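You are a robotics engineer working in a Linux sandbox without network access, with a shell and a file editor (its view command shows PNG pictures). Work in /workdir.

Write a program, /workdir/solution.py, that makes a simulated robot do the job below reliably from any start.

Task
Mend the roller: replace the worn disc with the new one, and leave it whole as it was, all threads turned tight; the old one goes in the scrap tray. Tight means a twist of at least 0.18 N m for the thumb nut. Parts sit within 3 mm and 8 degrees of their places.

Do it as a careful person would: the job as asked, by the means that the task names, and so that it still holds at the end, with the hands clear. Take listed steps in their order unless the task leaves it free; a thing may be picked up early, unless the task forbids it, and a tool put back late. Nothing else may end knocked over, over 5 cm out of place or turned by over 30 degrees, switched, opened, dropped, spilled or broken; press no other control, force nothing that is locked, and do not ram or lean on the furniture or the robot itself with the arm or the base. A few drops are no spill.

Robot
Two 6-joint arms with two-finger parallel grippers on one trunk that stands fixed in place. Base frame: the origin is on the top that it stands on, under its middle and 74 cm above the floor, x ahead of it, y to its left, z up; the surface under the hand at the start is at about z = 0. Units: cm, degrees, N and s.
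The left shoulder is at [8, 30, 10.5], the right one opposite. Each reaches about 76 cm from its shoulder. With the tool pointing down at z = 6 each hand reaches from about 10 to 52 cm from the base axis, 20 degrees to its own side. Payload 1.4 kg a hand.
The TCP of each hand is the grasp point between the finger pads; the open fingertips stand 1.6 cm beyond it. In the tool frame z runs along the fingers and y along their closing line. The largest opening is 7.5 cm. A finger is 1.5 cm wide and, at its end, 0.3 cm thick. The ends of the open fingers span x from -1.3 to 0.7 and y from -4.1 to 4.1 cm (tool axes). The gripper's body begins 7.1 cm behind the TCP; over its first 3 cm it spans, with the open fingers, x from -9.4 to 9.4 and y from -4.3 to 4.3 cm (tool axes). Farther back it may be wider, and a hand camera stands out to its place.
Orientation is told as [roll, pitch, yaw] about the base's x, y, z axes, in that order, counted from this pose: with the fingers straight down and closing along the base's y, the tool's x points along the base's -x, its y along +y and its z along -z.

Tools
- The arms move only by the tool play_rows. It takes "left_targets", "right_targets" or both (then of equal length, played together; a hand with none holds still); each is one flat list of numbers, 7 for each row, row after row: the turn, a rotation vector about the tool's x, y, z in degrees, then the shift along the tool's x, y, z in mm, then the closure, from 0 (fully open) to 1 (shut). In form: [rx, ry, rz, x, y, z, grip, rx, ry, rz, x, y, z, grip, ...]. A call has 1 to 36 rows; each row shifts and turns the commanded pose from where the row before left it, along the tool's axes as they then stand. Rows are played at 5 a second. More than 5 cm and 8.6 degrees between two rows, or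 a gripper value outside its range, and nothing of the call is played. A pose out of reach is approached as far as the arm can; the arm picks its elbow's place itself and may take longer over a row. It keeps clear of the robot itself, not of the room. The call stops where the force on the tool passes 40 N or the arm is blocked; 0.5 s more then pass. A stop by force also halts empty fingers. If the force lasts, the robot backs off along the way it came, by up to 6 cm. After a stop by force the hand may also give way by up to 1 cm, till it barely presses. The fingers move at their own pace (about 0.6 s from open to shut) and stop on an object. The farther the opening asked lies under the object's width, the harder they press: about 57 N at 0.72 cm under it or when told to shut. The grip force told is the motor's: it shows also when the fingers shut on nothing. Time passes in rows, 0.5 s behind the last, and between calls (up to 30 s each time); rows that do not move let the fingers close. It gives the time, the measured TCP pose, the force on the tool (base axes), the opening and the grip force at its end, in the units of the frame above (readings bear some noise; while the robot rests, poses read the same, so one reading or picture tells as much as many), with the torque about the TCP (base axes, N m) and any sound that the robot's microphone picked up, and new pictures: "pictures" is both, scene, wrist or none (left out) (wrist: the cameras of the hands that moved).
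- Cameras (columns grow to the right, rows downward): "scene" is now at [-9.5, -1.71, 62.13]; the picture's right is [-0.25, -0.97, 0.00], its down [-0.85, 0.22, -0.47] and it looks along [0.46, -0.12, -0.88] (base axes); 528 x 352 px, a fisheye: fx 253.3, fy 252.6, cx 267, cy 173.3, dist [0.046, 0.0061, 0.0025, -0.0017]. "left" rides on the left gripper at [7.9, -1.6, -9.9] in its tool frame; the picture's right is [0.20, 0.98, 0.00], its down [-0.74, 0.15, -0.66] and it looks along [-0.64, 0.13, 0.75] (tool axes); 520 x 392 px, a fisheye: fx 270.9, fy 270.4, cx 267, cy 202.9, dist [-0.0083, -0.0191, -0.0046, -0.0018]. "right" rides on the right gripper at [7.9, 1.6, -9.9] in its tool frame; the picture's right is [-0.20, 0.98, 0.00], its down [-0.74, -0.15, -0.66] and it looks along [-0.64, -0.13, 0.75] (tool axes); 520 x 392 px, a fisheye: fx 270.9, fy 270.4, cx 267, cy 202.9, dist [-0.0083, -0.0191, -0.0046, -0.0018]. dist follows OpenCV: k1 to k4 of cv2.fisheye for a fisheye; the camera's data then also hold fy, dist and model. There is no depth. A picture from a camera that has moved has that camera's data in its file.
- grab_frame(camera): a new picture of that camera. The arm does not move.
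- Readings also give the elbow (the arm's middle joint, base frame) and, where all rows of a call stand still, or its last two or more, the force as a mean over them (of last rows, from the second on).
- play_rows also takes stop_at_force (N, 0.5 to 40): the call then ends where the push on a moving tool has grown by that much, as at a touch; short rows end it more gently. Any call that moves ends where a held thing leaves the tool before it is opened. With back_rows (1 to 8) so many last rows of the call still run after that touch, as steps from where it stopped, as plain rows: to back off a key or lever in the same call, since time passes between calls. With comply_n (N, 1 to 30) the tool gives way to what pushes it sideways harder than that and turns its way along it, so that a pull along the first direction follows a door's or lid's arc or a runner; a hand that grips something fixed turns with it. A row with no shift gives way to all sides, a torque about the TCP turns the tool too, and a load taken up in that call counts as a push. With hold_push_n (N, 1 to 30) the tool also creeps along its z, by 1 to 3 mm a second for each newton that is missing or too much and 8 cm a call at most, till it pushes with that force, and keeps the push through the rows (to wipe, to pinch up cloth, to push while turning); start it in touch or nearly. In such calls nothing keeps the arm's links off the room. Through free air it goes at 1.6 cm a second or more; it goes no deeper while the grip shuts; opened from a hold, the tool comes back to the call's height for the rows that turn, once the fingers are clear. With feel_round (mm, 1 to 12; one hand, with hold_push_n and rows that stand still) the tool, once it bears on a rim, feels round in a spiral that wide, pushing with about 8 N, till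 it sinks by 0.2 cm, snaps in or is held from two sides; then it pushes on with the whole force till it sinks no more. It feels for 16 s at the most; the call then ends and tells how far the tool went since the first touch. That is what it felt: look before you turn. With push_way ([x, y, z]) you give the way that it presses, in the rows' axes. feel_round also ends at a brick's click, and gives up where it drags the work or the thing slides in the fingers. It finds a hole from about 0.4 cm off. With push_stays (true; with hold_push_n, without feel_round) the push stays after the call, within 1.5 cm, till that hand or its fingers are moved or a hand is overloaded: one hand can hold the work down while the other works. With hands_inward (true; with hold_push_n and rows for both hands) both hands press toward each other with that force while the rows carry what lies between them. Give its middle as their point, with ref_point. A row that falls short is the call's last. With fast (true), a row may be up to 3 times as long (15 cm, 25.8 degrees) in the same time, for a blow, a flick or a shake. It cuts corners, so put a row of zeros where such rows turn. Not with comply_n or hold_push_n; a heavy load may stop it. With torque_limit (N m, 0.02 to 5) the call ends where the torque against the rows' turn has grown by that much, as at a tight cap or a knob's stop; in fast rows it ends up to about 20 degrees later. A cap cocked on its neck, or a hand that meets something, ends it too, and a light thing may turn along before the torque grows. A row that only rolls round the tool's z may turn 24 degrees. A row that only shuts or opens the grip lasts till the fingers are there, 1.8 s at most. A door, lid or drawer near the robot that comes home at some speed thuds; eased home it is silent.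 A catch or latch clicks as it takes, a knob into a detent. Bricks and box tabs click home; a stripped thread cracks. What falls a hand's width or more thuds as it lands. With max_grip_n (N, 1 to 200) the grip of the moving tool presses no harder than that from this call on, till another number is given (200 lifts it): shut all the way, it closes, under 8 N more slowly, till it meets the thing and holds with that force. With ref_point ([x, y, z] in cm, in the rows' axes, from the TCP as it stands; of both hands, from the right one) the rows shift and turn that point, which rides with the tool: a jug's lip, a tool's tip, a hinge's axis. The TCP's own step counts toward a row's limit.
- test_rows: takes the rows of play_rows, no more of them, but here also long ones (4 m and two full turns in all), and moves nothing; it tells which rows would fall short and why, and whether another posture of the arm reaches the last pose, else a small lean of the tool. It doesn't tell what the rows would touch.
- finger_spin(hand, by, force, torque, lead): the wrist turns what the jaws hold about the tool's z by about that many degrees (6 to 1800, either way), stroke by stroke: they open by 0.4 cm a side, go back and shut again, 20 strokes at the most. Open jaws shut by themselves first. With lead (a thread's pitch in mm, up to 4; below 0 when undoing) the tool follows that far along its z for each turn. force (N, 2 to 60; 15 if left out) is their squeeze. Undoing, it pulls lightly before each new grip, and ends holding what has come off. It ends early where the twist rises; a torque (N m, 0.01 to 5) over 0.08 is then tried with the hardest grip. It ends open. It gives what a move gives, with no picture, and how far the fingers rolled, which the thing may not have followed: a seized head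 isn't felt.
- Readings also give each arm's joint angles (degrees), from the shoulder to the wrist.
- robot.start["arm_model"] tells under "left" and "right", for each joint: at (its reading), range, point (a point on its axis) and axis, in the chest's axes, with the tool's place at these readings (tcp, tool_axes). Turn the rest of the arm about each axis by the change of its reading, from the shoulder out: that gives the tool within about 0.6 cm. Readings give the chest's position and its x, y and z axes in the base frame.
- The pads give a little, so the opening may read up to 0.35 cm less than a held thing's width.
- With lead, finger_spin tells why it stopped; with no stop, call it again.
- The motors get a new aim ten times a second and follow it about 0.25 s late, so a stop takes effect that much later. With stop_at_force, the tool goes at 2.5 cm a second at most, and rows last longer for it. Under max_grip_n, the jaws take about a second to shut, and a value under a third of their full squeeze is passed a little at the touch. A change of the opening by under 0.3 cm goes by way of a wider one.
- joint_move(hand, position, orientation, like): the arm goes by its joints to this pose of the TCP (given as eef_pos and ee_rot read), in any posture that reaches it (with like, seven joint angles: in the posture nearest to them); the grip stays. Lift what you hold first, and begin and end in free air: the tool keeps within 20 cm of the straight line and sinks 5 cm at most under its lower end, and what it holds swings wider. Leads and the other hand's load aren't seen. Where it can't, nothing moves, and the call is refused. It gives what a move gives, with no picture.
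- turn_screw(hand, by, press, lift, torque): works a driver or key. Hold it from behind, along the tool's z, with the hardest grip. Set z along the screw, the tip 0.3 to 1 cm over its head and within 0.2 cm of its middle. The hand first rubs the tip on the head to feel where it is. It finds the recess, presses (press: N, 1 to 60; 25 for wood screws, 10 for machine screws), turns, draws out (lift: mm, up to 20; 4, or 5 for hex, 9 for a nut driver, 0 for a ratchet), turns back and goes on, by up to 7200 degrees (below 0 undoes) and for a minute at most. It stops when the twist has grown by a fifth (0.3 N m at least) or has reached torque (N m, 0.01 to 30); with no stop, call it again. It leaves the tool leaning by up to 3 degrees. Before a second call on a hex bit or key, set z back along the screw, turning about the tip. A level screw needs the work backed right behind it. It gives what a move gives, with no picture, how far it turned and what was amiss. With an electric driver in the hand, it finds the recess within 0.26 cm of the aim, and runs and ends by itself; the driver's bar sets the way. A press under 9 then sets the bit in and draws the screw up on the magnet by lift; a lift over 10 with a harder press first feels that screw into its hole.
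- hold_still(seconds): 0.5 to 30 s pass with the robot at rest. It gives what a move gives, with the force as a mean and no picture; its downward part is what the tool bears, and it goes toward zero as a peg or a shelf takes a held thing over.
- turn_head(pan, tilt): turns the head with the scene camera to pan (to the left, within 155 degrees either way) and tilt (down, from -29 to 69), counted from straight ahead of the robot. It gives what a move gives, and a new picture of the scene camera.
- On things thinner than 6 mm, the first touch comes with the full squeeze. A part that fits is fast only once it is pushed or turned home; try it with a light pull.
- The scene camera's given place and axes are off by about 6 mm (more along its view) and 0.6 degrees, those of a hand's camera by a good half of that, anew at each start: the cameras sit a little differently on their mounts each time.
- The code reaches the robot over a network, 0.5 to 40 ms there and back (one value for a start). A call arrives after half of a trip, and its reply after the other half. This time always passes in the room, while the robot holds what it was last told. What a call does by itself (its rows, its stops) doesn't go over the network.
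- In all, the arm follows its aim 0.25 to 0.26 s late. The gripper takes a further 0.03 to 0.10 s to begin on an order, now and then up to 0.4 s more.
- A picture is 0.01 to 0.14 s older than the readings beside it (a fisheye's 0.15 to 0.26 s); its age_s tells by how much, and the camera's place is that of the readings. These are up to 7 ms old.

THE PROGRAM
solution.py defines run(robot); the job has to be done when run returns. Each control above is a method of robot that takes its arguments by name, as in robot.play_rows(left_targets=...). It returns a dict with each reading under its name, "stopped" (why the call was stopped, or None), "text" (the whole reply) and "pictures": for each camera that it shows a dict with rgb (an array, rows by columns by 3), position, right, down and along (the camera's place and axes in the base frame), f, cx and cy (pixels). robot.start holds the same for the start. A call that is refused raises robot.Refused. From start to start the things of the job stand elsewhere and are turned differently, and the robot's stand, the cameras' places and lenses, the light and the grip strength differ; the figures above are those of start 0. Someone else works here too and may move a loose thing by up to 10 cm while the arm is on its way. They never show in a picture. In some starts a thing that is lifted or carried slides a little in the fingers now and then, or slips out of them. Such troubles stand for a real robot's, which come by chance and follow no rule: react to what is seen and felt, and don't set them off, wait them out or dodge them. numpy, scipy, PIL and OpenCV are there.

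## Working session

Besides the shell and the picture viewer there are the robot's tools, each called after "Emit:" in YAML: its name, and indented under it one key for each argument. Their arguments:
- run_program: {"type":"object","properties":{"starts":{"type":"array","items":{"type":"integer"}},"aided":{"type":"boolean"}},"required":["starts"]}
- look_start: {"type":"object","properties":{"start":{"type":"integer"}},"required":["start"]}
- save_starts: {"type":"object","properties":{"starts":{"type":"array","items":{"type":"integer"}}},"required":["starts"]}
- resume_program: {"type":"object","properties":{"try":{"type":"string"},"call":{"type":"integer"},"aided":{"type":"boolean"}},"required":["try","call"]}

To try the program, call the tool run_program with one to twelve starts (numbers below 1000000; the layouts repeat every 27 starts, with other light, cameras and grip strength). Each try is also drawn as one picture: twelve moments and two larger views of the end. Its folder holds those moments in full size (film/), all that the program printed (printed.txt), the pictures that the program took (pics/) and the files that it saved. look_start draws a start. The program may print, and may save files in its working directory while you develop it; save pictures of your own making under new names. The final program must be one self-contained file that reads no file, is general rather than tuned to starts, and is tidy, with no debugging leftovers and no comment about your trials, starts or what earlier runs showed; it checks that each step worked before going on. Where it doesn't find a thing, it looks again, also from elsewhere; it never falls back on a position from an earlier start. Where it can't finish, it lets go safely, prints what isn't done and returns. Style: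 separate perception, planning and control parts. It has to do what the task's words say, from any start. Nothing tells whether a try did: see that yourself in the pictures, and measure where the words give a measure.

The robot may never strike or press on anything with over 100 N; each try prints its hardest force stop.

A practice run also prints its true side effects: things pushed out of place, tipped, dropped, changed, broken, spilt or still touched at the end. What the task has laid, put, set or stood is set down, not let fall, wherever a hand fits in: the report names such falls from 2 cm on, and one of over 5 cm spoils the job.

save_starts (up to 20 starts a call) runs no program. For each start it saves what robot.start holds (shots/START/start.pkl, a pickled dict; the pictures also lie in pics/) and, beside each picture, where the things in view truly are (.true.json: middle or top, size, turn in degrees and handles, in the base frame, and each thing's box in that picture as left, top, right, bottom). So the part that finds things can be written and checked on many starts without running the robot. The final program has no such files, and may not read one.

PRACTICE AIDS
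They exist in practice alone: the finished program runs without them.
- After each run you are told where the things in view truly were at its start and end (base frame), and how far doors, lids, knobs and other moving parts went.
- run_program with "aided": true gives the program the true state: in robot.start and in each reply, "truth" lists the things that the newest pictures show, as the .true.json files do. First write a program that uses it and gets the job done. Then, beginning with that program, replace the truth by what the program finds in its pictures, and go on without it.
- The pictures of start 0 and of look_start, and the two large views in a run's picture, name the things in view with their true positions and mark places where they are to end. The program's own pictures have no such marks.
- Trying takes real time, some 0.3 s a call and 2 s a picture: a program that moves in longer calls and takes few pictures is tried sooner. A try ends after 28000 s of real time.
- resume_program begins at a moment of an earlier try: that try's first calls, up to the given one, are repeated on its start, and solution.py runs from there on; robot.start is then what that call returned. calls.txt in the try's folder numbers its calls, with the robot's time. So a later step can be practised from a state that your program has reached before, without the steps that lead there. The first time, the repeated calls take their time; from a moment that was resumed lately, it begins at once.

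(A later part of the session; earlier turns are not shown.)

Emit:
run_program:
  starts: [200,201,202,203,204,205,206,207,208,209,210,211]

```text
start 200: the program ran to its end; ended at 550 s after 399 calls; force stops 0; side effects: none; picture: runs/030_start200/film.png
truly, at the start (base frame, cm): disc middle [26.0, 3.0, 6.0], turned -90.0 degrees; disc middle [26.0, 3.0, 8.8], turned -90.0 degrees; disc middle [28.6, -14.1, 1.0], turned -131.0 degrees; end flange middle [26.0, 3.0, 13.1], turned -90.0 degrees; thumb nut middle [26.0, 3.0, 14.5], turned -90.0 degrees; worn disc middle [26.0, 3.0, 11.6], turned -90.0 degrees; roll scrap top [28.2, 29.9, 0.4], turned -63.0 degrees; scrap tray middle [28.2, 29.9, 1.8], turned -63.0 degrees; roller leaflet middle [49.5, -10.7, 13.3], turned -97.0 degrees
truly, at the end (base frame, cm): disc middle [26.0, 3.0, 6.0], turned -90.0 degrees; disc middle [26.0, 3.0, 8.8], turned -90.0 degrees; disc middle [26.0, 3.0, 11.6], turned -90.0 degrees; end flange middle [26.1, 3.0, 13.1], turned -146.0 degrees; thumb nut middle [26.0, 3.0, 14.5], turned 149.0 degrees; worn disc middle [28.0, 30.0, 1.4], turned -18.0 degrees; roll scrap top [28.2, 29.9, 0.4], turned -63.0 degrees; scrap tray middle [28.2, 29.9, 1.8], turned -63.0 degrees; roller leaflet middle [49.5, -10.7, 13.3], turned -97.0 degrees
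the end flange slipped out of the fingers
The roller is mended, its nut is tight, and the worn disc is in the scrap tray.

start 201: the program ran to its end; ended at 578 s after 399 calls; force stops 0; side effects: none; picture: runs/030_start201/film.png
truly, at the start (base frame, cm): disc middle [26.0, -2.0, 6.0], turned -90.0 degrees; disc middle [26.0, -2.0, 8.8], turned -90.0 degrees; disc middle [15.9, -7.2, 1.0], turned -112.0 degrees; end flange middle [26.0, -2.0, 13.1], turned -90.0 degrees; thumb nut middle [26.0, -2.0, 14.5], turned -90.0 degrees; worn disc middle [26.0, -2.0, 11.6], turned -90.0 degrees; roll scrap top [18.7, 14.7, 0.4], turned -62.0 degrees; scrap tray middle [18.7, 14.7, 1.8], turned -62.0 degrees; roller leaflet middle [46.0, 0.7, 13.3], turned -86.0 degrees
truly, at the end (base frame, cm): disc middle [26.0, -2.0, 6.0], turned -90.0 degrees; nylon spacer middle [26.0, -2.0, 7.4], turned -90.0 degrees; disc middle [26.0, -2.0, 8.8], turned -90.0 degrees; nylon spacer middle [26.0, -2.0, 10.2], turned -90.0 degrees; disc middle [26.0, -2.0, 11.6], turned -90.0 degrees; end flange middle [26.0, -1.9, 13.1], turned -91.0 degrees; thumb nut middle [26.0, -2.0, 14.5], turned -159.0 degrees; worn disc middle [19.0, 14.9, 1.4], turned -37.0 degrees; roll scrap top [18.8, 14.7, 0.4], turned -62.0 degrees; scrap tray middle [18.8, 14.7, 1.8], turned -62.0 degrees
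the end flange slipped out of the fingers
The roller is mended, its nut is tight, and the worn disc is in the scrap tray.

start 202: the program ran to its end; ended at 525 s after 384 calls; force stops 0; side effects: none; picture: runs/030_start202/film.png
truly, at the start (base frame, cm): disc middle [31.0, -7.0, 6.0], turned -90.0 degrees; nylon spacer middle [31.0, -7.0, 7.4], turned -90.0 degrees; disc middle [31.0, -7.0, 8.8], turned -90.0 degrees; disc middle [29.2, 4.7, 1.0], turned 160.0 degrees; end flange middle [31.0, -7.0, 13.1], turned -90.0 degrees; thumb nut middle [31.0, -7.0, 14.5], turned -90.0 degrees; worn disc middle [31.0, -7.0, 11.6], turned -90.0 degrees; roll scrap top [35.9, 19.6, 0.4], turned -52.0 degrees; scrap tray middle [35.9, 19.6, 1.8], turned -52.0 degrees; roller leaflet middle [53.6, -14.8, 13.3], turned -89.0 degrees
truly, at the end (base frame, cm): disc middle [31.0, -7.0, 6.0], turned -90.0 degrees; disc middle [31.0, -7.0, 8.8], turned -90.0 degrees; disc middle [31.0, -7.0, 11.6], turned 90.0 degrees; end flange middle [31.1, -7.0, 13.1], turned -90.0 degrees; thumb nut middle [31.0, -7.0, 14.5], turned -161.0 degrees; worn disc middle [35.8, 19.7, 1.4], turned -27.0 degrees; roll scrap top [35.9, 19.6, 0.4], turned -52.0 degrees; scrap tray middle [35.9, 19.6, 1.8], turned -52.0 degrees; roller leaflet middle [53.6, -14.8, 13.3], turned -89.0 degrees
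The roller is mended, its nut is tight, and the worn disc is in the scrap tray.

start 203: the program ran to its end; ended at 576 s after 415 calls; force stops 0; side effects: none; picture: runs/030_start203/film.png
truly, at the start (base frame, cm): disc middle [31.0, -2.0, 6.0], turned -90.0 degrees; disc middle [31.0, -2.0, 8.8], turned -90.0 degrees; disc middle [33.2, -17.8, 1.0], turned 25.0 degrees; end flange middle [31.0, -2.0, 13.1], turned -90.0 degrees; thumb nut middle [31.0, -2.0, 14.5], turned -90.0 degrees; worn disc middle [31.0, -2.0, 11.6], turned -90.0 degrees; roll scrap top [37.5, 13.2, 0.4], turned -91.0 degrees; scrap tray middle [37.5, 13.2, 1.8], turned -91.0 degrees; roller leaflet middle [57.0, -6.4, 13.3], turned -91.0 degrees
truly, at the end (base frame, cm): disc middle [31.0, -2.0, 6.0], turned -90.0 degrees; disc middle [31.0, -2.0, 8.8], turned -90.0 degrees; nylon spacer middle [31.0, -2.0, 10.2], turned -90.0 degrees; disc middle [31.0, -2.0, 11.6], turned 30.0 degrees; end flange middle [31.0, -2.0, 13.1], turned -60.0 degrees; thumb nut middle [31.0, -2.0, 14.5], turned 169.0 degrees; worn disc middle [37.7, 13.5, 1.4], turned -65.0 degrees; roll scrap top [37.5, 13.2, 0.4], turned -91.0 degrees; scrap tray middle [37.5, 13.2, 1.8], turned -91.0 degrees
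the end flange slipped out of the fingers
The roller is mended, its nut is tight, and the worn disc is in the scrap tray.

start 204: the program ran to its end; ended at 515 s after 383 calls; force stops 0; side effects: none; picture: runs/030_start204/film.png
truly, at the start (base frame, cm): disc middle [31.0, -2.0, 6.0], turned -90.0 degrees; disc middle [31.0, -2.0, 8.8], turned -90.0 degrees; disc middle [25.8, -25.1, 1.0], turned -157.0 degrees; end flange middle [31.0, -2.0, 13.1], turned -90.0 degrees; thumb nut middle [31.0, -2.0, 14.5], turned -90.0 degrees; worn disc middle [31.0, -2.0, 11.6], turned -90.0 degrees; roll scrap top [26.2, 19.2, 0.4], turned -114.0 degrees; scrap tray middle [26.2, 19.2, 1.8], turned -114.0 degrees; roller leaflet middle [54.3, 0.2, 13.3], turned -97.0 degrees
truly, at the end (base frame, cm): disc middle [31.0, -2.0, 6.0], turned -90.0 degrees; nylon spacer middle [31.0, -2.0, 7.4], turned -90.0 degrees; disc middle [31.0, -2.0, 8.8], turned -90.0 degrees; nylon spacer middle [31.0, -2.0, 10.2], turned -90.0 degrees; disc middle [31.0, -2.0, 11.6], turned -89.0 degrees; end flange middle [31.1, -2.0, 13.1], turned -91.0 degrees; thumb nut middle [31.0, -2.0, 14.5], turned 149.0 degrees; worn disc middle [26.2, 19.2, 1.4], turned -45.0 degrees; roll scrap top [26.2, 19.2, 0.4], turned -114.0 degrees; scrap tray middle [26.2, 19.2, 1.8], turned -114.0 degrees
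The roller is mended, its nut is tight, and the worn disc is in the scrap tray.

start 205: the program ran to its end; ended at 532 s after 384 calls; force stops 0; side effects: none; picture: runs/030_start205/film.png
truly, at the start (base frame, cm): disc middle [26.0, -7.0, 6.0], turned -90.0 degrees; disc middle [26.0, -7.0, 8.8], turned -90.0 degrees; disc middle [19.1, -18.5, 1.0], turned -39.0 degrees; end flange middle [26.0, -7.0, 13.1], turned -90.0 degrees; thumb nut middle [26.0, -7.0, 14.5], turned -90.0 degrees; worn disc middle [26.0, -7.0, 11.6], turned -90.0 degrees; roll scrap top [27.7, 16.8, 0.4], turned -54.0 degrees; scrap tray middle [27.7, 16.8, 1.8], turned -54.0 degrees; roller leaflet middle [50.8, -4.3, 13.3], turned -91.0 degrees
truly, at the end (base frame, cm): disc middle [26.0, -7.0, 6.0], turned -90.0 degrees; disc middle [26.0, -7.0, 8.8], turned -90.0 degrees; disc middle [26.0, -7.0, 11.6], turned -90.0 degrees; end flange middle [26.1, -7.0, 13.1], turned -91.0 degrees; thumb nut middle [26.0, -7.0, 14.5], turned 170.0 degrees; worn disc middle [27.8, 17.0, 1.4], turned -10.0 degrees; roll scrap top [27.7, 16.8, 0.4], turned -54.0 degrees; scrap tray middle [27.7, 16.8, 1.8], turned -54.0 degrees
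The roller is mended, its nut is tight, and the worn disc is in the scrap tray.

start 206: the program ran to its end; ended at 579 s after 385 calls; force stops 0; side effects: none; picture: runs/030_start206/film.png
truly, at the start (base frame, cm): disc middle [26.0, -2.0, 6.0], turned -90.0 degrees; disc middle [26.0, -2.0, 8.8], turned -90.0 degrees; disc middle [28.1, -22.7, 1.0], turned 170.0 degrees; end flange middle [26.0, -2.0, 13.1], turned -90.0 degrees; thumb nut middle [26.0, -2.0, 14.5], turned -90.0 degrees; worn disc middle [26.0, -2.0, 11.6], turned -90.0 degrees; roll scrap top [22.7, 17.1, 0.4], turned -83.0 degrees; scrap tray middle [22.7, 17.1, 1.8], turned -83.0 degrees; roller leaflet middle [44.7, 0.3, 13.3], turned -87.0 degrees
truly, at the end (base frame, cm): disc middle [26.0, -2.0, 6.0], turned -90.0 degrees; disc middle [26.0, -2.0, 8.8], turned -90.0 degrees; disc middle [26.0, -2.0, 11.6], turned -150.0 degrees; end flange middle [26.1, -2.1, 13.1], turned -44.0 degrees; thumb nut middle [26.0, -2.0, 14.5], turned -164.0 degrees; worn disc middle [22.8, 17.1, 1.4], turned -37.0 degrees; roll scrap top [22.7, 17.1, 0.4], turned -83.0 degrees; scrap tray middle [22.7, 17.1, 1.8], turned -83.0 degrees
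The roller is mended, its nut is tight, and the worn disc is in the scrap tray.

start 207: the program ran to its end; ended at 542 s after 378 calls; force stops 0; side effects: none; picture: runs/030_start207/film.png
truly, at the start (base frame, cm): disc middle [21.0, -7.0, 6.0], turned -90.0 degrees; nylon spacer middle [21.0, -7.0, 7.4], turned -90.0 degrees; disc middle [21.0, -7.0, 8.8], turned -90.0 degrees; disc middle [25.4, -18.9, 1.0], turned 62.0 degrees; end flange middle [21.0, -7.0, 13.1], turned -90.0 degrees; thumb nut middle [21.0, -7.0, 14.5], turned -90.0 degrees; worn disc middle [21.0, -7.0, 11.6], turned -90.0 degrees; roll scrap top [21.2, 10.4, 0.4], turned -72.0 degrees; roller leaflet middle [43.9, -5.9, 13.3], turned -85.0 degrees; scrap tray middle [21.2, 10.4, 1.8], turned -72.0 degrees
truly, at the end (base frame, cm): disc middle [21.0, -7.0, 6.0], turned -90.0 degrees; nylon spacer middle [21.0, -7.0, 7.4], turned -90.0 degrees; disc middle [21.0, -7.0, 8.8], turned -90.0 degrees; nylon spacer middle [21.0, -7.0, 10.2], turned -90.0 degrees; disc middle [21.0, -7.0, 11.6], turned 90.0 degrees; end flange middle [21.0, -6.9, 13.1], turned -60.0 degrees; thumb nut middle [21.0, -7.0, 14.5], turned -157.0 degrees; worn disc middle [21.1, 10.5, 1.4], turned -30.0 degrees; roll scrap top [21.2, 10.4, 0.4], turned -72.0 degrees; scrap tray middle [21.2, 10.4, 1.8], turned -72.0 degrees; roller leaflet middle [43.9, -5.9, 13.3], turned -85.0 degrees
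The roller is mended, its nut is tight, and the worn disc is in the scrap tray.

start 208: the program ran to its end; ended at 568 s after 392 calls; force stops 0; side effects: none; picture: runs/030_start208/film.png
truly, at the start (base frame, cm): disc middle [26.0, -2.0, 6.0], turned -90.0 degrees; disc middle [26.0, -2.0, 8.8], turned -90.0 degrees; disc middle [34.0, 5.5, 1.0], turned 37.0 degrees; end flange middle [26.0, -2.0, 13.1], turned -90.0 degrees; thumb nut middle [26.0, -2.0, 14.5], turned -90.0 degrees; worn disc middle [26.0, -2.0, 11.6], turned -90.0 degrees; roll scrap top [24.4, 21.1, 0.4], turned -102.0 degrees; scrap tray middle [24.4, 21.1, 1.8], turned -102.0 degrees; roller leaflet middle [51.3, -10.2, 13.3], turned -93.0 degrees
truly, at the end (base frame, cm): disc middle [26.0, -2.0, 6.0], turned -90.0 degrees; disc middle [26.0, -2.0, 8.8], turned -90.0 degrees; nylon spacer middle [26.0, -2.0, 10.2], turned -90.0 degrees; disc middle [26.0, -2.0, 11.6], turned 90.0 degrees; end flange middle [26.1, -2.0, 13.1], turned -121.0 degrees; thumb nut middle [26.0, -2.0, 14.5], turned 114.0 degrees; worn disc middle [24.3, 21.2, 1.4], turned -24.0 degrees; roll scrap top [24.4, 21.1, 0.4], turned -102.0 degrees; scrap tray middle [24.4, 21.1, 1.8], turned -102.0 degrees; roller leaflet middle [51.3, -10.2, 13.3], turned -93.0 degrees
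The roller is mended, its nut is tight, and the worn disc is in the scrap tray.

start 209: the program ran to its end; ended at 523 s after 375 calls; force stops 0; side effects: none; picture: runs/030_start209/film.png
truly, at the start (base frame, cm): disc middle [26.0, -12.0, 6.0], turned -90.0 degrees; nylon spacer middle [26.0, -12.0, 7.4], turned -90.0 degrees; disc middle [26.0, -12.0, 8.8], turned -90.0 degrees; nylon spacer middle [26.0, -12.0, 10.2], turned -90.0 degrees; disc middle [25.8, -39.2, 1.0], turned 61.0 degrees; end flange middle [26.0, -12.0, 13.1], turned -90.0 degrees; thumb nut middle [26.0, -12.0, 14.5], turned -90.0 degrees; worn disc middle [26.0, -12.0, 11.6], turned -90.0 degrees; roll scrap top [18.4, 6.2, 0.4], turned -119.0 degrees; roller leaflet middle [48.2, -12.0, 13.3], turned -92.0 degrees; scrap tray middle [18.4, 6.2, 1.8], turned -119.0 degrees
truly, at the end (base frame, cm): disc middle [26.0, -12.0, 6.0], turned -90.0 degrees; nylon spacer middle [26.0, -12.0, 7.4], turned -90.0 degrees; disc middle [26.0, -12.0, 8.8], turned -90.0 degrees; nylon spacer middle [26.0, -12.0, 10.2], turned -90.0 degrees; disc middle [26.0, -12.0, 11.6], turned 90.0 degrees; end flange middle [26.0, -12.1, 13.1], turned -119.0 degrees; thumb nut middle [26.0, -12.0, 14.5], turned 167.0 degrees; worn disc middle [18.3, 6.3, 1.4], turned -19.0 degrees; roll scrap top [18.4, 6.2, 0.4], turned -119.0 degrees; roller leaflet middle [48.2, -12.0, 13.3], turned -92.0 degrees; scrap tray middle [18.4, 6.2, 1.8], turned -119.0 degrees; pin tin middle [9.0, 83.0, 1.0], turned -90.0 degrees
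The roller is mended, its nut is tight, and the worn disc is in the scrap tray.

start 210: the program ran to its end; ended at 541 s after 382 calls; force stops 0; side effects: none; picture: runs/030_start210/film.png
truly, at the start (base frame, cm): disc middle [26.0, -7.0, 6.0], turned -90.0 degrees; disc middle [26.0, -7.0, 8.8], turned -90.0 degrees; disc middle [25.9, -30.9, 1.0], turned 152.0 degrees; end flange middle [26.0, -7.0, 13.1], turned -90.0 degrees; thumb nut middle [26.0, -7.0, 14.5], turned -90.0 degrees; worn disc middle [26.0, -7.0, 11.6], turned -90.0 degrees; roll scrap top [20.2, 14.2, 0.4], turned -115.0 degrees; scrap tray middle [20.2, 14.2, 1.8], turned -115.0 degrees; roller leaflet middle [48.7, -3.4, 13.3], turned -81.0 degrees
truly, at the end (base frame, cm): disc middle [26.0, -7.0, 6.0], turned -90.0 degrees; nylon spacer middle [26.0, -7.0, 7.4], turned -90.0 degrees; disc middle [26.0, -7.0, 8.8], turned -90.0 degrees; nylon spacer middle [26.0, -7.0, 10.2], turned -90.0 degrees; disc middle [26.0, -7.0, 11.6], turned 151.0 degrees; end flange middle [26.1, -7.0, 13.1], turned -90.0 degrees; thumb nut middle [26.0, -7.0, 14.5], turned 143.0 degrees; worn disc middle [20.4, 14.3, 1.4], turned -28.0 degrees; roll scrap top [20.2, 14.2, 0.4], turned -115.0 degrees; scrap tray middle [20.2, 14.2, 1.8], turned -115.0 degrees
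The roller is mended, its nut is tight, and the worn disc is in the scrap tray.

start 211: the program ran to its end; ended at 579 s after 423 calls; force stops 0; side effects: none; picture: runs/030_start211/film.png
truly, at the start (base frame, cm): disc middle [26.0, 3.0, 6.0], turned -90.0 degrees; disc middle [26.0, 3.0, 8.8], turned -90.0 degrees; disc middle [17.5, -8.7, 1.0], turned -4.0 degrees; end flange middle [26.0, 3.0, 13.1], turned -90.0 degrees; thumb nut middle [26.0, 3.0, 14.5], turned -90.0 degrees; worn disc middle [26.0, 3.0, 11.6], turned -90.0 degrees; roll scrap top [20.5, 22.1, 0.4], turned -84.0 degrees; scrap tray middle [20.5, 22.1, 1.8], turned -84.0 degrees; roller leaflet middle [46.7, -6.8, 13.3], turned -105.0 degrees
truly, at the end (base frame, cm): disc middle [26.0, 3.0, 6.0], turned -90.0 degrees; disc middle [26.0, 3.0, 8.8], turned -90.0 degrees; disc middle [26.0, 3.0, 11.6], turned -30.0 degrees; end flange middle [26.1, 3.0, 13.1], turned -112.0 degrees; thumb nut middle [26.0, 3.0, 14.5], turned -150.0 degrees; worn disc middle [20.5, 22.2, 1.4], turned -167.0 degrees; roll scrap top [20.5, 22.1, 0.4], turned -84.0 degrees; scrap tray middle [20.5, 22.1, 1.8], turned -84.0 degrees; roller leaflet middle [46.7, -6.8, 13.3], turned -105.0 degrees
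the end flange slipped out of the fingers
The roller is mended, its nut is tight, and the worn disc is in the scrap tray.
```

View /workdir/runs/030_start211/film.png

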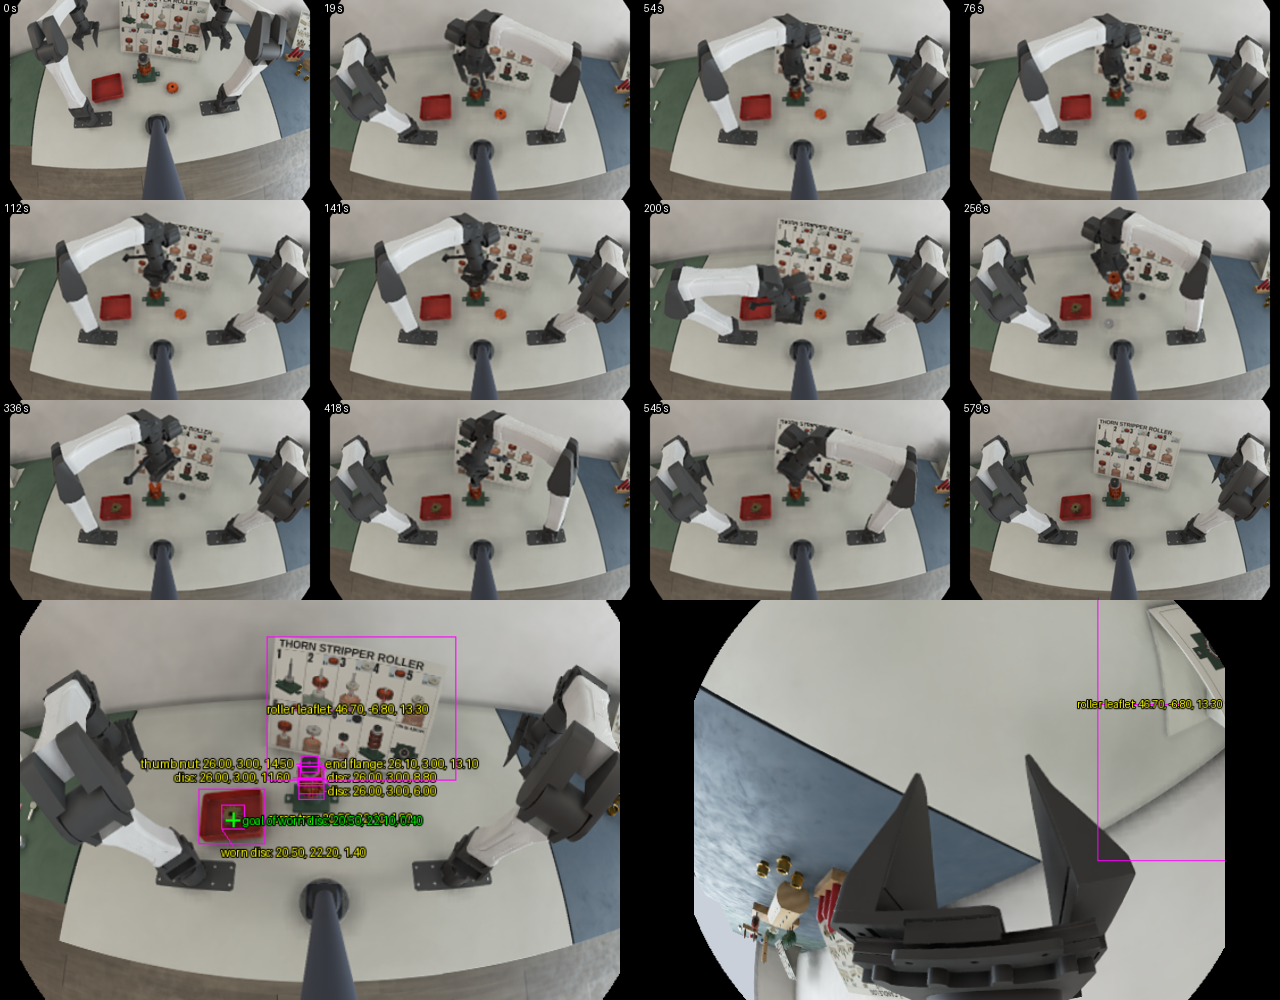

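Emit:
run_program:
  starts: [212,213,214,215,216,219,221,222,223,224,225,226]

```text
start 212: the program ran to its end; ended at 640 s after 470 calls; force stops 0; side effects: none; picture: runs/031_start212/film.png
truly, at the start (base frame, cm): disc middle [26.0, 3.0, 6.0], turned -90.0 degrees; disc middle [26.0, 3.0, 8.8], turned -90.0 degrees; disc middle [26.1, -21.1, 1.0], turned -135.0 degrees; end flange middle [26.0, 3.0, 13.1], turned -90.0 degrees; thumb nut middle [26.0, 3.0, 14.5], turned -90.0 degrees; worn disc middle [26.0, 3.0, 11.6], turned -90.0 degrees; roll scrap top [34.2, 23.8, 0.4], turned -104.0 degrees; scrap tray middle [34.2, 23.8, 1.8], turned -104.0 degrees; roller leaflet middle [44.2, -8.8, 13.3], turned -94.0 degrees
truly, at the end (base frame, cm): disc middle [26.0, 3.0, 6.0], turned -90.0 degrees; nylon spacer middle [26.0, 3.0, 7.4], turned -90.0 degrees; disc middle [26.0, 3.0, 8.8], turned -90.0 degrees; disc middle [26.0, 3.0, 11.6], turned -150.0 degrees; end flange middle [26.0, 3.1, 13.1], turned -52.0 degrees; thumb nut middle [26.0, 3.0, 14.5], turned 136.0 degrees; worn disc middle [34.4, 23.9, 1.4], turned -54.0 degrees; roll scrap top [34.3, 23.8, 0.4], turned -104.0 degrees; scrap tray middle [34.3, 23.8, 1.8], turned -104.0 degrees; roller leaflet middle [44.2, -8.8, 13.3], turned -94.0 degrees
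the thumb nut slipped out of the fingers
the end flange slipped out of the fingers
The roller is mended, its nut is tight, and the worn disc is in the scrap tray.

start 213: the program ran to its end; ended at 524 s after 382 calls; force stops 0; side effects: none; picture: runs/031_start213/film.png
truly, at the start (base frame, cm): disc middle [26.0, 8.0, 6.0], turned -90.0 degrees; disc middle [26.0, 8.0, 8.8], turned -90.0 degrees; disc middle [34.8, -2.0, 1.0], turned 70.0 degrees; end flange middle [26.0, 8.0, 13.1], turned -90.0 degrees; thumb nut middle [26.0, 8.0, 14.5], turned -90.0 degrees; worn disc middle [26.0, 8.0, 11.6], turned -90.0 degrees; roll scrap top [25.9, 30.5, 0.4], turned -125.0 degrees; scrap tray middle [25.9, 30.5, 1.8], turned -125.0 degrees; roller leaflet middle [51.5, 5.6, 13.3], turned -92.0 degrees
truly, at the end (base frame, cm): disc middle [26.0, 8.0, 6.0], turned -90.0 degrees; disc middle [26.0, 8.0, 8.8], turned -90.0 degrees; nylon spacer middle [26.0, 8.0, 10.2], turned -90.0 degrees; disc middle [26.0, 8.0, 11.6], turned 30.0 degrees; end flange middle [26.0, 8.0, 13.1], turned -90.0 degrees; thumb nut middle [26.0, 8.0, 14.5], turned -172.0 degrees; worn disc middle [26.1, 30.4, 1.4], turned -81.0 degrees; roll scrap top [25.9, 30.5, 0.4], turned -125.0 degrees; scrap tray middle [25.9, 30.5, 1.8], turned -125.0 degrees
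The roller is mended, its nut is tight, and the worn disc is in the scrap tray.

start 214: the program ran to its end; ended at 527 s after 378 calls; force stops 0; side effects: none; picture: runs/031_start214/film.png
truly, at the start (base frame, cm): disc middle [26.0, -12.0, 6.0], turned -90.0 degrees; nylon spacer middle [26.0, -12.0, 7.4], turned -90.0 degrees; disc middle [26.0, -12.0, 8.8], turned -90.0 degrees; nylon spacer middle [26.0, -12.0, 10.2], turned -90.0 degrees; disc middle [22.2, -23.9, 1.0], turned 133.0 degrees; end flange middle [26.0, -12.0, 13.1], turned -90.0 degrees; thumb nut middle [26.0, -12.0, 14.5], turned -90.0 degrees; worn disc middle [26.0, -12.0, 11.6], turned -90.0 degrees; roll scrap top [19.9, 11.1, 0.4], turned -57.0 degrees; roller leaflet middle [51.0, -3.3, 13.3], turned -94.0 degrees; scrap tray middle [19.9, 11.1, 1.8], turned -57.0 degrees
truly, at the end (base frame, cm): disc middle [26.0, -12.0, 6.0], turned -90.0 degrees; nylon spacer middle [26.0, -12.0, 7.4], turned -90.0 degrees; disc middle [26.0, -12.0, 8.8], turned -90.0 degrees; nylon spacer middle [26.0, -12.0, 10.2], turned -90.0 degrees; disc middle [26.0, -12.0, 11.6], turned -90.0 degrees; end flange middle [26.1, -12.0, 13.1], turned -90.0 degrees; thumb nut middle [26.0, -12.0, 14.5], turned -137.0 degrees; worn disc middle [20.3, 11.4, 1.4], turned -78.0 degrees; roll scrap top [19.9, 11.2, 0.4], turned -57.0 degrees; scrap tray middle [19.9, 11.2, 1.8], turned -57.0 degrees
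The roller is mended, its nut is tight, and the worn disc is in the scrap tray.

start 215: the program ran to its end; ended at 541 s after 390 calls; force stops 0; side effects: none; picture: runs/031_start215/film.png
truly, at the start (base frame, cm): disc middle [31.0, -7.0, 6.0], turned -90.0 degrees; nylon spacer middle [31.0, -7.0, 7.4], turned -90.0 degrees; disc middle [31.0, -7.0, 8.8], turned -90.0 degrees; nylon spacer middle [31.0, -7.0, 10.2], turned -90.0 degrees; disc middle [26.8, -32.5, 1.0], turned -13.0 degrees; end flange middle [31.0, -7.0, 13.1], turned -90.0 degrees; thumb nut middle [31.0, -7.0, 14.5], turned -90.0 degrees; worn disc middle [31.0, -7.0, 11.6], turned -90.0 degrees; roll scrap top [18.6, 8.6, 0.4], turned -82.0 degrees; roller leaflet middle [50.5, -6.4, 13.3], turned -94.0 degrees; scrap tray middle [18.6, 8.6, 1.8], turned -82.0 degrees
truly, at the end (base frame, cm): disc middle [31.0, -7.0, 6.0], turned -90.0 degrees; nylon spacer middle [31.0, -7.0, 7.4], turned -90.0 degrees; disc middle [31.0, -7.0, 8.8], turned -90.0 degrees; nylon spacer middle [31.0, -7.0, 10.2], turned -89.0 degrees; disc middle [31.0, -7.0, 11.6], turned 90.0 degrees; end flange middle [31.0, -7.0, 13.1], turned -119.0 degrees; thumb nut middle [31.0, -7.0, 14.5], turned 167.0 degrees; worn disc middle [18.5, 8.7, 1.4], turned -107.0 degrees; roll scrap top [18.6, 8.6, 0.4], turned -82.0 degrees; scrap tray middle [18.6, 8.6, 1.8], turned -82.0 degrees
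the fingers did not find the end flange on the shaft
The roller is mended, its nut is tight, and the worn disc is in the scrap tray.

start 216: the program ran to its end; ended at 552 s after 418 calls; force stops 0; side effects: none; picture: runs/031_start216/film.png
truly, at the start (base frame, cm): disc middle [26.0, 3.0, 6.0], turned -90.0 degrees; disc middle [26.0, 3.0, 8.8], turned -90.0 degrees; disc middle [15.9, -19.4, 1.0], turned 29.0 degrees; end flange middle [26.0, 3.0, 13.1], turned -90.0 degrees; thumb nut middle [26.0, 3.0, 14.5], turned -90.0 degrees; worn disc middle [26.0, 3.0, 11.6], turned -90.0 degrees; roll scrap top [21.2, 24.8, 0.4], turned -111.0 degrees; scrap tray middle [21.2, 24.8, 1.8], turned -111.0 degrees; roller leaflet middle [47.8, 12.3, 13.3], turned -91.0 degrees
truly, at the end (base frame, cm): disc middle [26.0, 3.0, 6.0], turned -90.0 degrees; disc middle [26.0, 3.0, 8.8], turned -90.0 degrees; disc middle [26.0, 3.0, 11.6], turned 90.0 degrees; end flange middle [26.0, 3.1, 13.1], turned -111.0 degrees; thumb nut middle [26.0, 3.0, 14.5], turned -153.0 degrees; worn disc middle [21.3, 25.0, 1.4], turned -161.0 degrees; roll scrap top [21.2, 24.8, 0.4], turned -111.0 degrees; scrap tray middle [21.2, 24.8, 1.8], turned -111.0 degrees; roller leaflet middle [47.8, 12.3, 13.3], turned -91.0 degrees
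The roller is mended, its nut is tight, and the worn disc is in the scrap tray.

start 219: the program ran to its end; ended at 538 s after 386 calls; force stops 0; side effects: none; picture: runs/031_start219/film.png
truly, at the start (base frame, cm): disc middle [26.0, -12.0, 6.0], turned -90.0 degrees; nylon spacer middle [26.0, -12.0, 7.4], turned -90.0 degrees; disc middle [26.0, -12.0, 8.8], turned -90.0 degrees; nylon spacer middle [26.0, -12.0, 10.2], turned -90.0 degrees; disc middle [21.0, -36.0, 1.0], turned -34.0 degrees; end flange middle [26.0, -12.0, 13.1], turned -90.0 degrees; thumb nut middle [26.0, -12.0, 14.5], turned -90.0 degrees; worn disc middle [26.0, -12.0, 11.6], turned -90.0 degrees; roll scrap top [14.4, 2.0, 0.4], turned -85.0 degrees; roller leaflet middle [44.6, -20.3, 13.3], turned -91.0 degrees; scrap tray middle [14.4, 2.0, 1.8], turned -85.0 degrees
truly, at the end (base frame, cm): disc middle [26.0, -12.0, 6.0], turned -90.0 degrees; nylon spacer middle [26.0, -12.0, 7.4], turned -90.0 degrees; disc middle [26.0, -12.0, 8.8], turned -90.0 degrees; nylon spacer middle [26.0, -12.0, 10.2], turned -90.0 degrees; disc middle [26.0, -12.0, 11.6], turned -30.0 degrees; end flange middle [26.1, -12.0, 13.1], turned -90.0 degrees; thumb nut middle [26.0, -12.0, 14.5], turned 159.0 degrees; worn disc middle [14.3, 2.0, 1.4], turned 24.0 degrees; roll scrap top [14.4, 2.0, 0.4], turned -85.0 degrees; roller leaflet middle [44.6, -20.3, 13.3], turned -91.0 degrees; scrap tray middle [14.4, 2.0, 1.8], turned -85.0 degrees
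The roller is mended, its nut is tight, and the worn disc is in the scrap tray.

start 221: the program ran to its end; ended at 540 s after 381 calls; force stops 0; side effects: none; picture: runs/031_start221/film.png
truly, at the start (base frame, cm): disc middle [21.0, -2.0, 6.0], turned -90.0 degrees; disc middle [21.0, -2.0, 8.8], turned -90.0 degrees; disc middle [23.7, -17.7, 1.0], turned 155.0 degrees; end flange middle [21.0, -2.0, 13.1], turned -90.0 degrees; thumb nut middle [21.0, -2.0, 14.5], turned -90.0 degrees; worn disc middle [21.0, -2.0, 11.6], turned -90.0 degrees; roll scrap top [17.0, 12.1, 0.4], turned -69.0 degrees; roller leaflet middle [42.7, -3.2, 13.3], turned -88.0 degrees; scrap tray middle [17.0, 12.1, 1.8], turned -69.0 degrees
truly, at the end (base frame, cm): disc middle [21.0, -2.0, 6.0], turned -90.0 degrees; nylon spacer middle [21.0, -2.0, 7.4], turned -90.0 degrees; disc middle [21.0, -2.0, 8.8], turned -90.0 degrees; nylon spacer middle [21.0, -2.0, 10.2], turned -90.0 degrees; disc middle [21.0, -2.0, 11.6], turned -150.0 degrees; end flange middle [21.1, -2.0, 13.1], turned -91.0 degrees; thumb nut middle [21.0, -2.0, 14.5], turned -137.0 degrees; worn disc middle [17.2, 12.3, 1.4], turned -25.0 degrees; roll scrap top [17.0, 12.1, 0.4], turned -69.0 degrees; scrap tray middle [17.0, 12.1, 1.8], turned -69.0 degrees; roller leaflet middle [42.7, -3.2, 13.3], turned -88.0 degrees
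The roller is mended, its nut is tight, and the worn disc is in the scrap tray.

start 222: the program ran to its end; ended at 535 s after 387 calls; force stops 0; side effects: none; picture: runs/031_start222/film.png
truly, at the start (base frame, cm): disc middle [31.0, 8.0, 6.0], turned -90.0 degrees; disc middle [31.0, 8.0, 8.8], turned -90.0 degrees; disc middle [29.6, -7.9, 1.0], turned -132.0 degrees; end flange middle [31.0, 8.0, 13.1], turned -90.0 degrees; thumb nut middle [31.0, 8.0, 14.5], turned -90.0 degrees; worn disc middle [31.0, 8.0, 11.6], turned -90.0 degrees; roll scrap top [23.0, 32.4, 0.4], turned -84.0 degrees; scrap tray middle [23.0, 32.4, 1.8], turned -84.0 degrees; roller leaflet middle [54.6, 6.7, 13.3], turned -95.0 degrees
truly, at the end (base frame, cm): disc middle [31.0, 8.0, 6.0], turned -90.0 degrees; disc middle [31.0, 8.0, 8.8], turned -90.0 degrees; disc middle [31.0, 8.0, 11.6], turned -150.0 degrees; end flange middle [31.0, 8.0, 13.1], turned -95.0 degrees; thumb nut middle [31.0, 8.0, 14.5], turned 179.0 degrees; worn disc middle [23.1, 32.6, 1.4], turned -79.0 degrees; roll scrap top [23.0, 32.4, 0.4], turned -84.0 degrees; scrap tray middle [23.0, 32.4, 1.8], turned -84.0 degrees
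The roller is mended, its nut is tight, and the worn disc is in the scrap tray.

start 223: the program ran to its end; ended at 520 s after 378 calls; force stops 0; side effects: none; picture: runs/031_start223/film.png
truly, at the start (base frame, cm): disc middle [26.0, -7.0, 6.0], turned -90.0 degrees; nylon spacer middle [26.0, -7.0, 7.4], turned -90.0 degrees; disc middle [26.0, -7.0, 8.8], turned -90.0 degrees; disc middle [25.2, -19.1, 1.0], turned -52.0 degrees; end flange middle [26.0, -7.0, 13.1], turned -90.0 degrees; thumb nut middle [26.0, -7.0, 14.5], turned -90.0 degrees; worn disc middle [26.0, -7.0, 11.6], turned -90.0 degrees; roll scrap top [19.1, 7.0, 0.4], turned -58.0 degrees; roller leaflet middle [47.6, -13.7, 13.3], turned -83.0 degrees; scrap tray middle [19.1, 7.0, 1.8], turned -58.0 degrees
truly, at the end (base frame, cm): disc middle [26.0, -7.0, 6.0], turned -90.0 degrees; disc middle [26.0, -7.0, 8.8], turned -90.0 degrees; nylon spacer middle [26.0, -7.0, 10.2], turned -90.0 degrees; disc middle [26.0, -7.0, 11.6], turned -90.0 degrees; end flange middle [26.0, -7.1, 13.1], turned -123.0 degrees; thumb nut middle [26.0, -7.0, 14.5], turned -160.0 degrees; worn disc middle [19.2, 6.8, 1.4], turned -80.0 degrees; roll scrap top [19.1, 7.0, 0.4], turned -58.0 degrees; roller leaflet middle [47.6, -13.7, 13.3], turned -83.0 degrees; scrap tray middle [19.1, 7.0, 1.8], turned -58.0 degrees
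The roller is mended, its nut is tight, and the worn disc is in the scrap tray.

start 224: the program ran to its end; ended at 588 s after 404 calls; force stops 0; side effects: none; picture: runs/031_start224/film.png
truly, at the start (base frame, cm): disc middle [21.0, 3.0, 6.0], turned -90.0 degrees; disc middle [21.0, 3.0, 8.8], turned -90.0 degrees; disc middle [26.0, -13.7, 1.0], turned 114.0 degrees; end flange middle [21.0, 3.0, 13.1], turned -90.0 degrees; thumb nut middle [21.0, 3.0, 14.5], turned -90.0 degrees; worn disc middle [21.0, 3.0, 11.6], turned -90.0 degrees; roll scrap top [26.0, 29.7, 0.4], turned -88.0 degrees; scrap tray middle [26.0, 29.7, 1.8], turned -88.0 degrees; roller leaflet middle [42.8, -3.4, 13.3], turned -90.0 degrees
truly, at the end (base frame, cm): disc middle [21.0, 3.0, 6.0], turned -90.0 degrees; disc middle [21.0, 3.0, 8.8], turned -90.0 degrees; disc middle [21.0, 3.0, 11.6], turned 150.0 degrees; end flange middle [21.0, 3.1, 13.1], turned -24.0 degrees; thumb nut middle [21.0, 3.0, 14.5], turned 136.0 degrees; worn disc middle [26.0, 29.7, 1.4], turned 19.0 degrees; roll scrap top [26.1, 29.7, 0.4], turned -88.0 degrees; scrap tray middle [26.1, 29.7, 1.8], turned -88.0 degrees; roller leaflet middle [42.8, -3.4, 13.3], turned -90.0 degrees
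the end flange slipped out of the fingers
The roller is mended, its nut is tight, and the worn disc is in the scrap tray.

start 225: the program ran to its end; ended at 589 s after 405 calls; force stops 0; side effects: none; picture: runs/031_start225/film.png
truly, at the start (base frame, cm): disc middle [21.0, -2.0, 6.0], turned -90.0 degrees; disc middle [21.0, -2.0, 8.8], turned -90.0 degrees; disc middle [29.3, -19.7, 1.0], turned -137.0 degrees; end flange middle [21.0, -2.0, 13.1], turned -90.0 degrees; thumb nut middle [21.0, -2.0, 14.5], turned -90.0 degrees; worn disc middle [21.0, -2.0, 11.6], turned -90.0 degrees; roll scrap top [26.0, 18.8, 0.4], turned -101.0 degrees; scrap tray middle [26.0, 18.8, 1.8], turned -101.0 degrees; roller leaflet middle [46.0, -3.5, 13.3], turned -88.0 degrees
truly, at the end (base frame, cm): disc middle [21.0, -2.0, 6.0], turned -90.0 degrees; nylon spacer middle [21.0, -2.0, 7.4], turned -90.0 degrees; disc middle [21.0, -2.0, 8.8], turned -90.0 degrees; nylon spacer middle [21.0, -2.0, 10.2], turned -90.0 degrees; disc middle [21.0, -2.0, 11.6], turned -89.0 degrees; end flange middle [21.0, -2.0, 13.1], turned -59.0 degrees; thumb nut middle [21.0, -2.0, 14.5], turned 174.0 degrees; worn disc middle [26.4, 18.8, 1.4], turned -47.0 degrees; roll scrap top [26.0, 18.8, 0.4], turned -101.0 degrees; scrap tray middle [26.0, 18.8, 1.8], turned -101.0 degrees
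the new disc slipped out of the fingers
The roller is mended, its nut is tight, and the worn disc is in the scrap tray.

start 226: the program ran to its end; ended at 531 s after 379 calls; force stops 0; side effects: none; picture: runs/031_start226/film.png
truly, at the start (base frame, cm): disc middle [31.0, 8.0, 6.0], turned -90.0 degrees; disc middle [31.0, 8.0, 8.8], turned -90.0 degrees; disc middle [27.4, -6.1, 1.0], turned 108.0 degrees; end flange middle [31.0, 8.0, 13.1], turned -90.0 degrees; thumb nut middle [31.0, 8.0, 14.5], turned -90.0 degrees; worn disc middle [31.0, 8.0, 11.6], turned -90.0 degrees; roll scrap top [29.5, 34.3, 0.4], turned -66.0 degrees; scrap tray middle [29.5, 34.3, 1.8], turned -66.0 degrees; roller leaflet middle [53.0, 13.9, 13.3], turned -85.0 degrees
truly, at the end (base frame, cm): disc middle [31.0, 8.0, 6.0], turned -90.0 degrees; disc middle [31.0, 8.0, 8.8], turned -90.0 degrees; nylon spacer middle [31.0, 8.0, 10.2], turned -90.0 degrees; disc middle [31.0, 8.0, 11.6], turned 150.0 degrees; end flange middle [31.1, 8.0, 13.1], turned -90.0 degrees; thumb nut middle [31.0, 8.0, 14.5], turned 163.0 degrees; worn disc middle [29.4, 34.4, 1.4], turned -48.0 degrees; roll scrap top [29.5, 34.3, 0.4], turned -66.0 degrees; scrap tray middle [29.5, 34.3, 1.8], turned -66.0 degrees; roller leaflet middle [53.0, 13.9, 13.3], turned -85.0 degrees
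The roller is mended, its nut is tight, and the worn disc is in the scrap tray.
```

```bash
cd /workdir && md5sum solution.py solution_030.py && python3 -c "import ast;ast.parse(open('solution.py').read());print('ok')" && wc -l solution.py && grep -n "open(\|np.load\|pickle\|truth\|imwrite" solution.py; ls -d runs/030* runs/031* | wc -l
```

```text
b4101f6156bb1fe34e4704655a64969b  solution.py
b4101f6156bb1fe34e4704655a64969b  solution_030.py
ok
1833 solution.py
24
```

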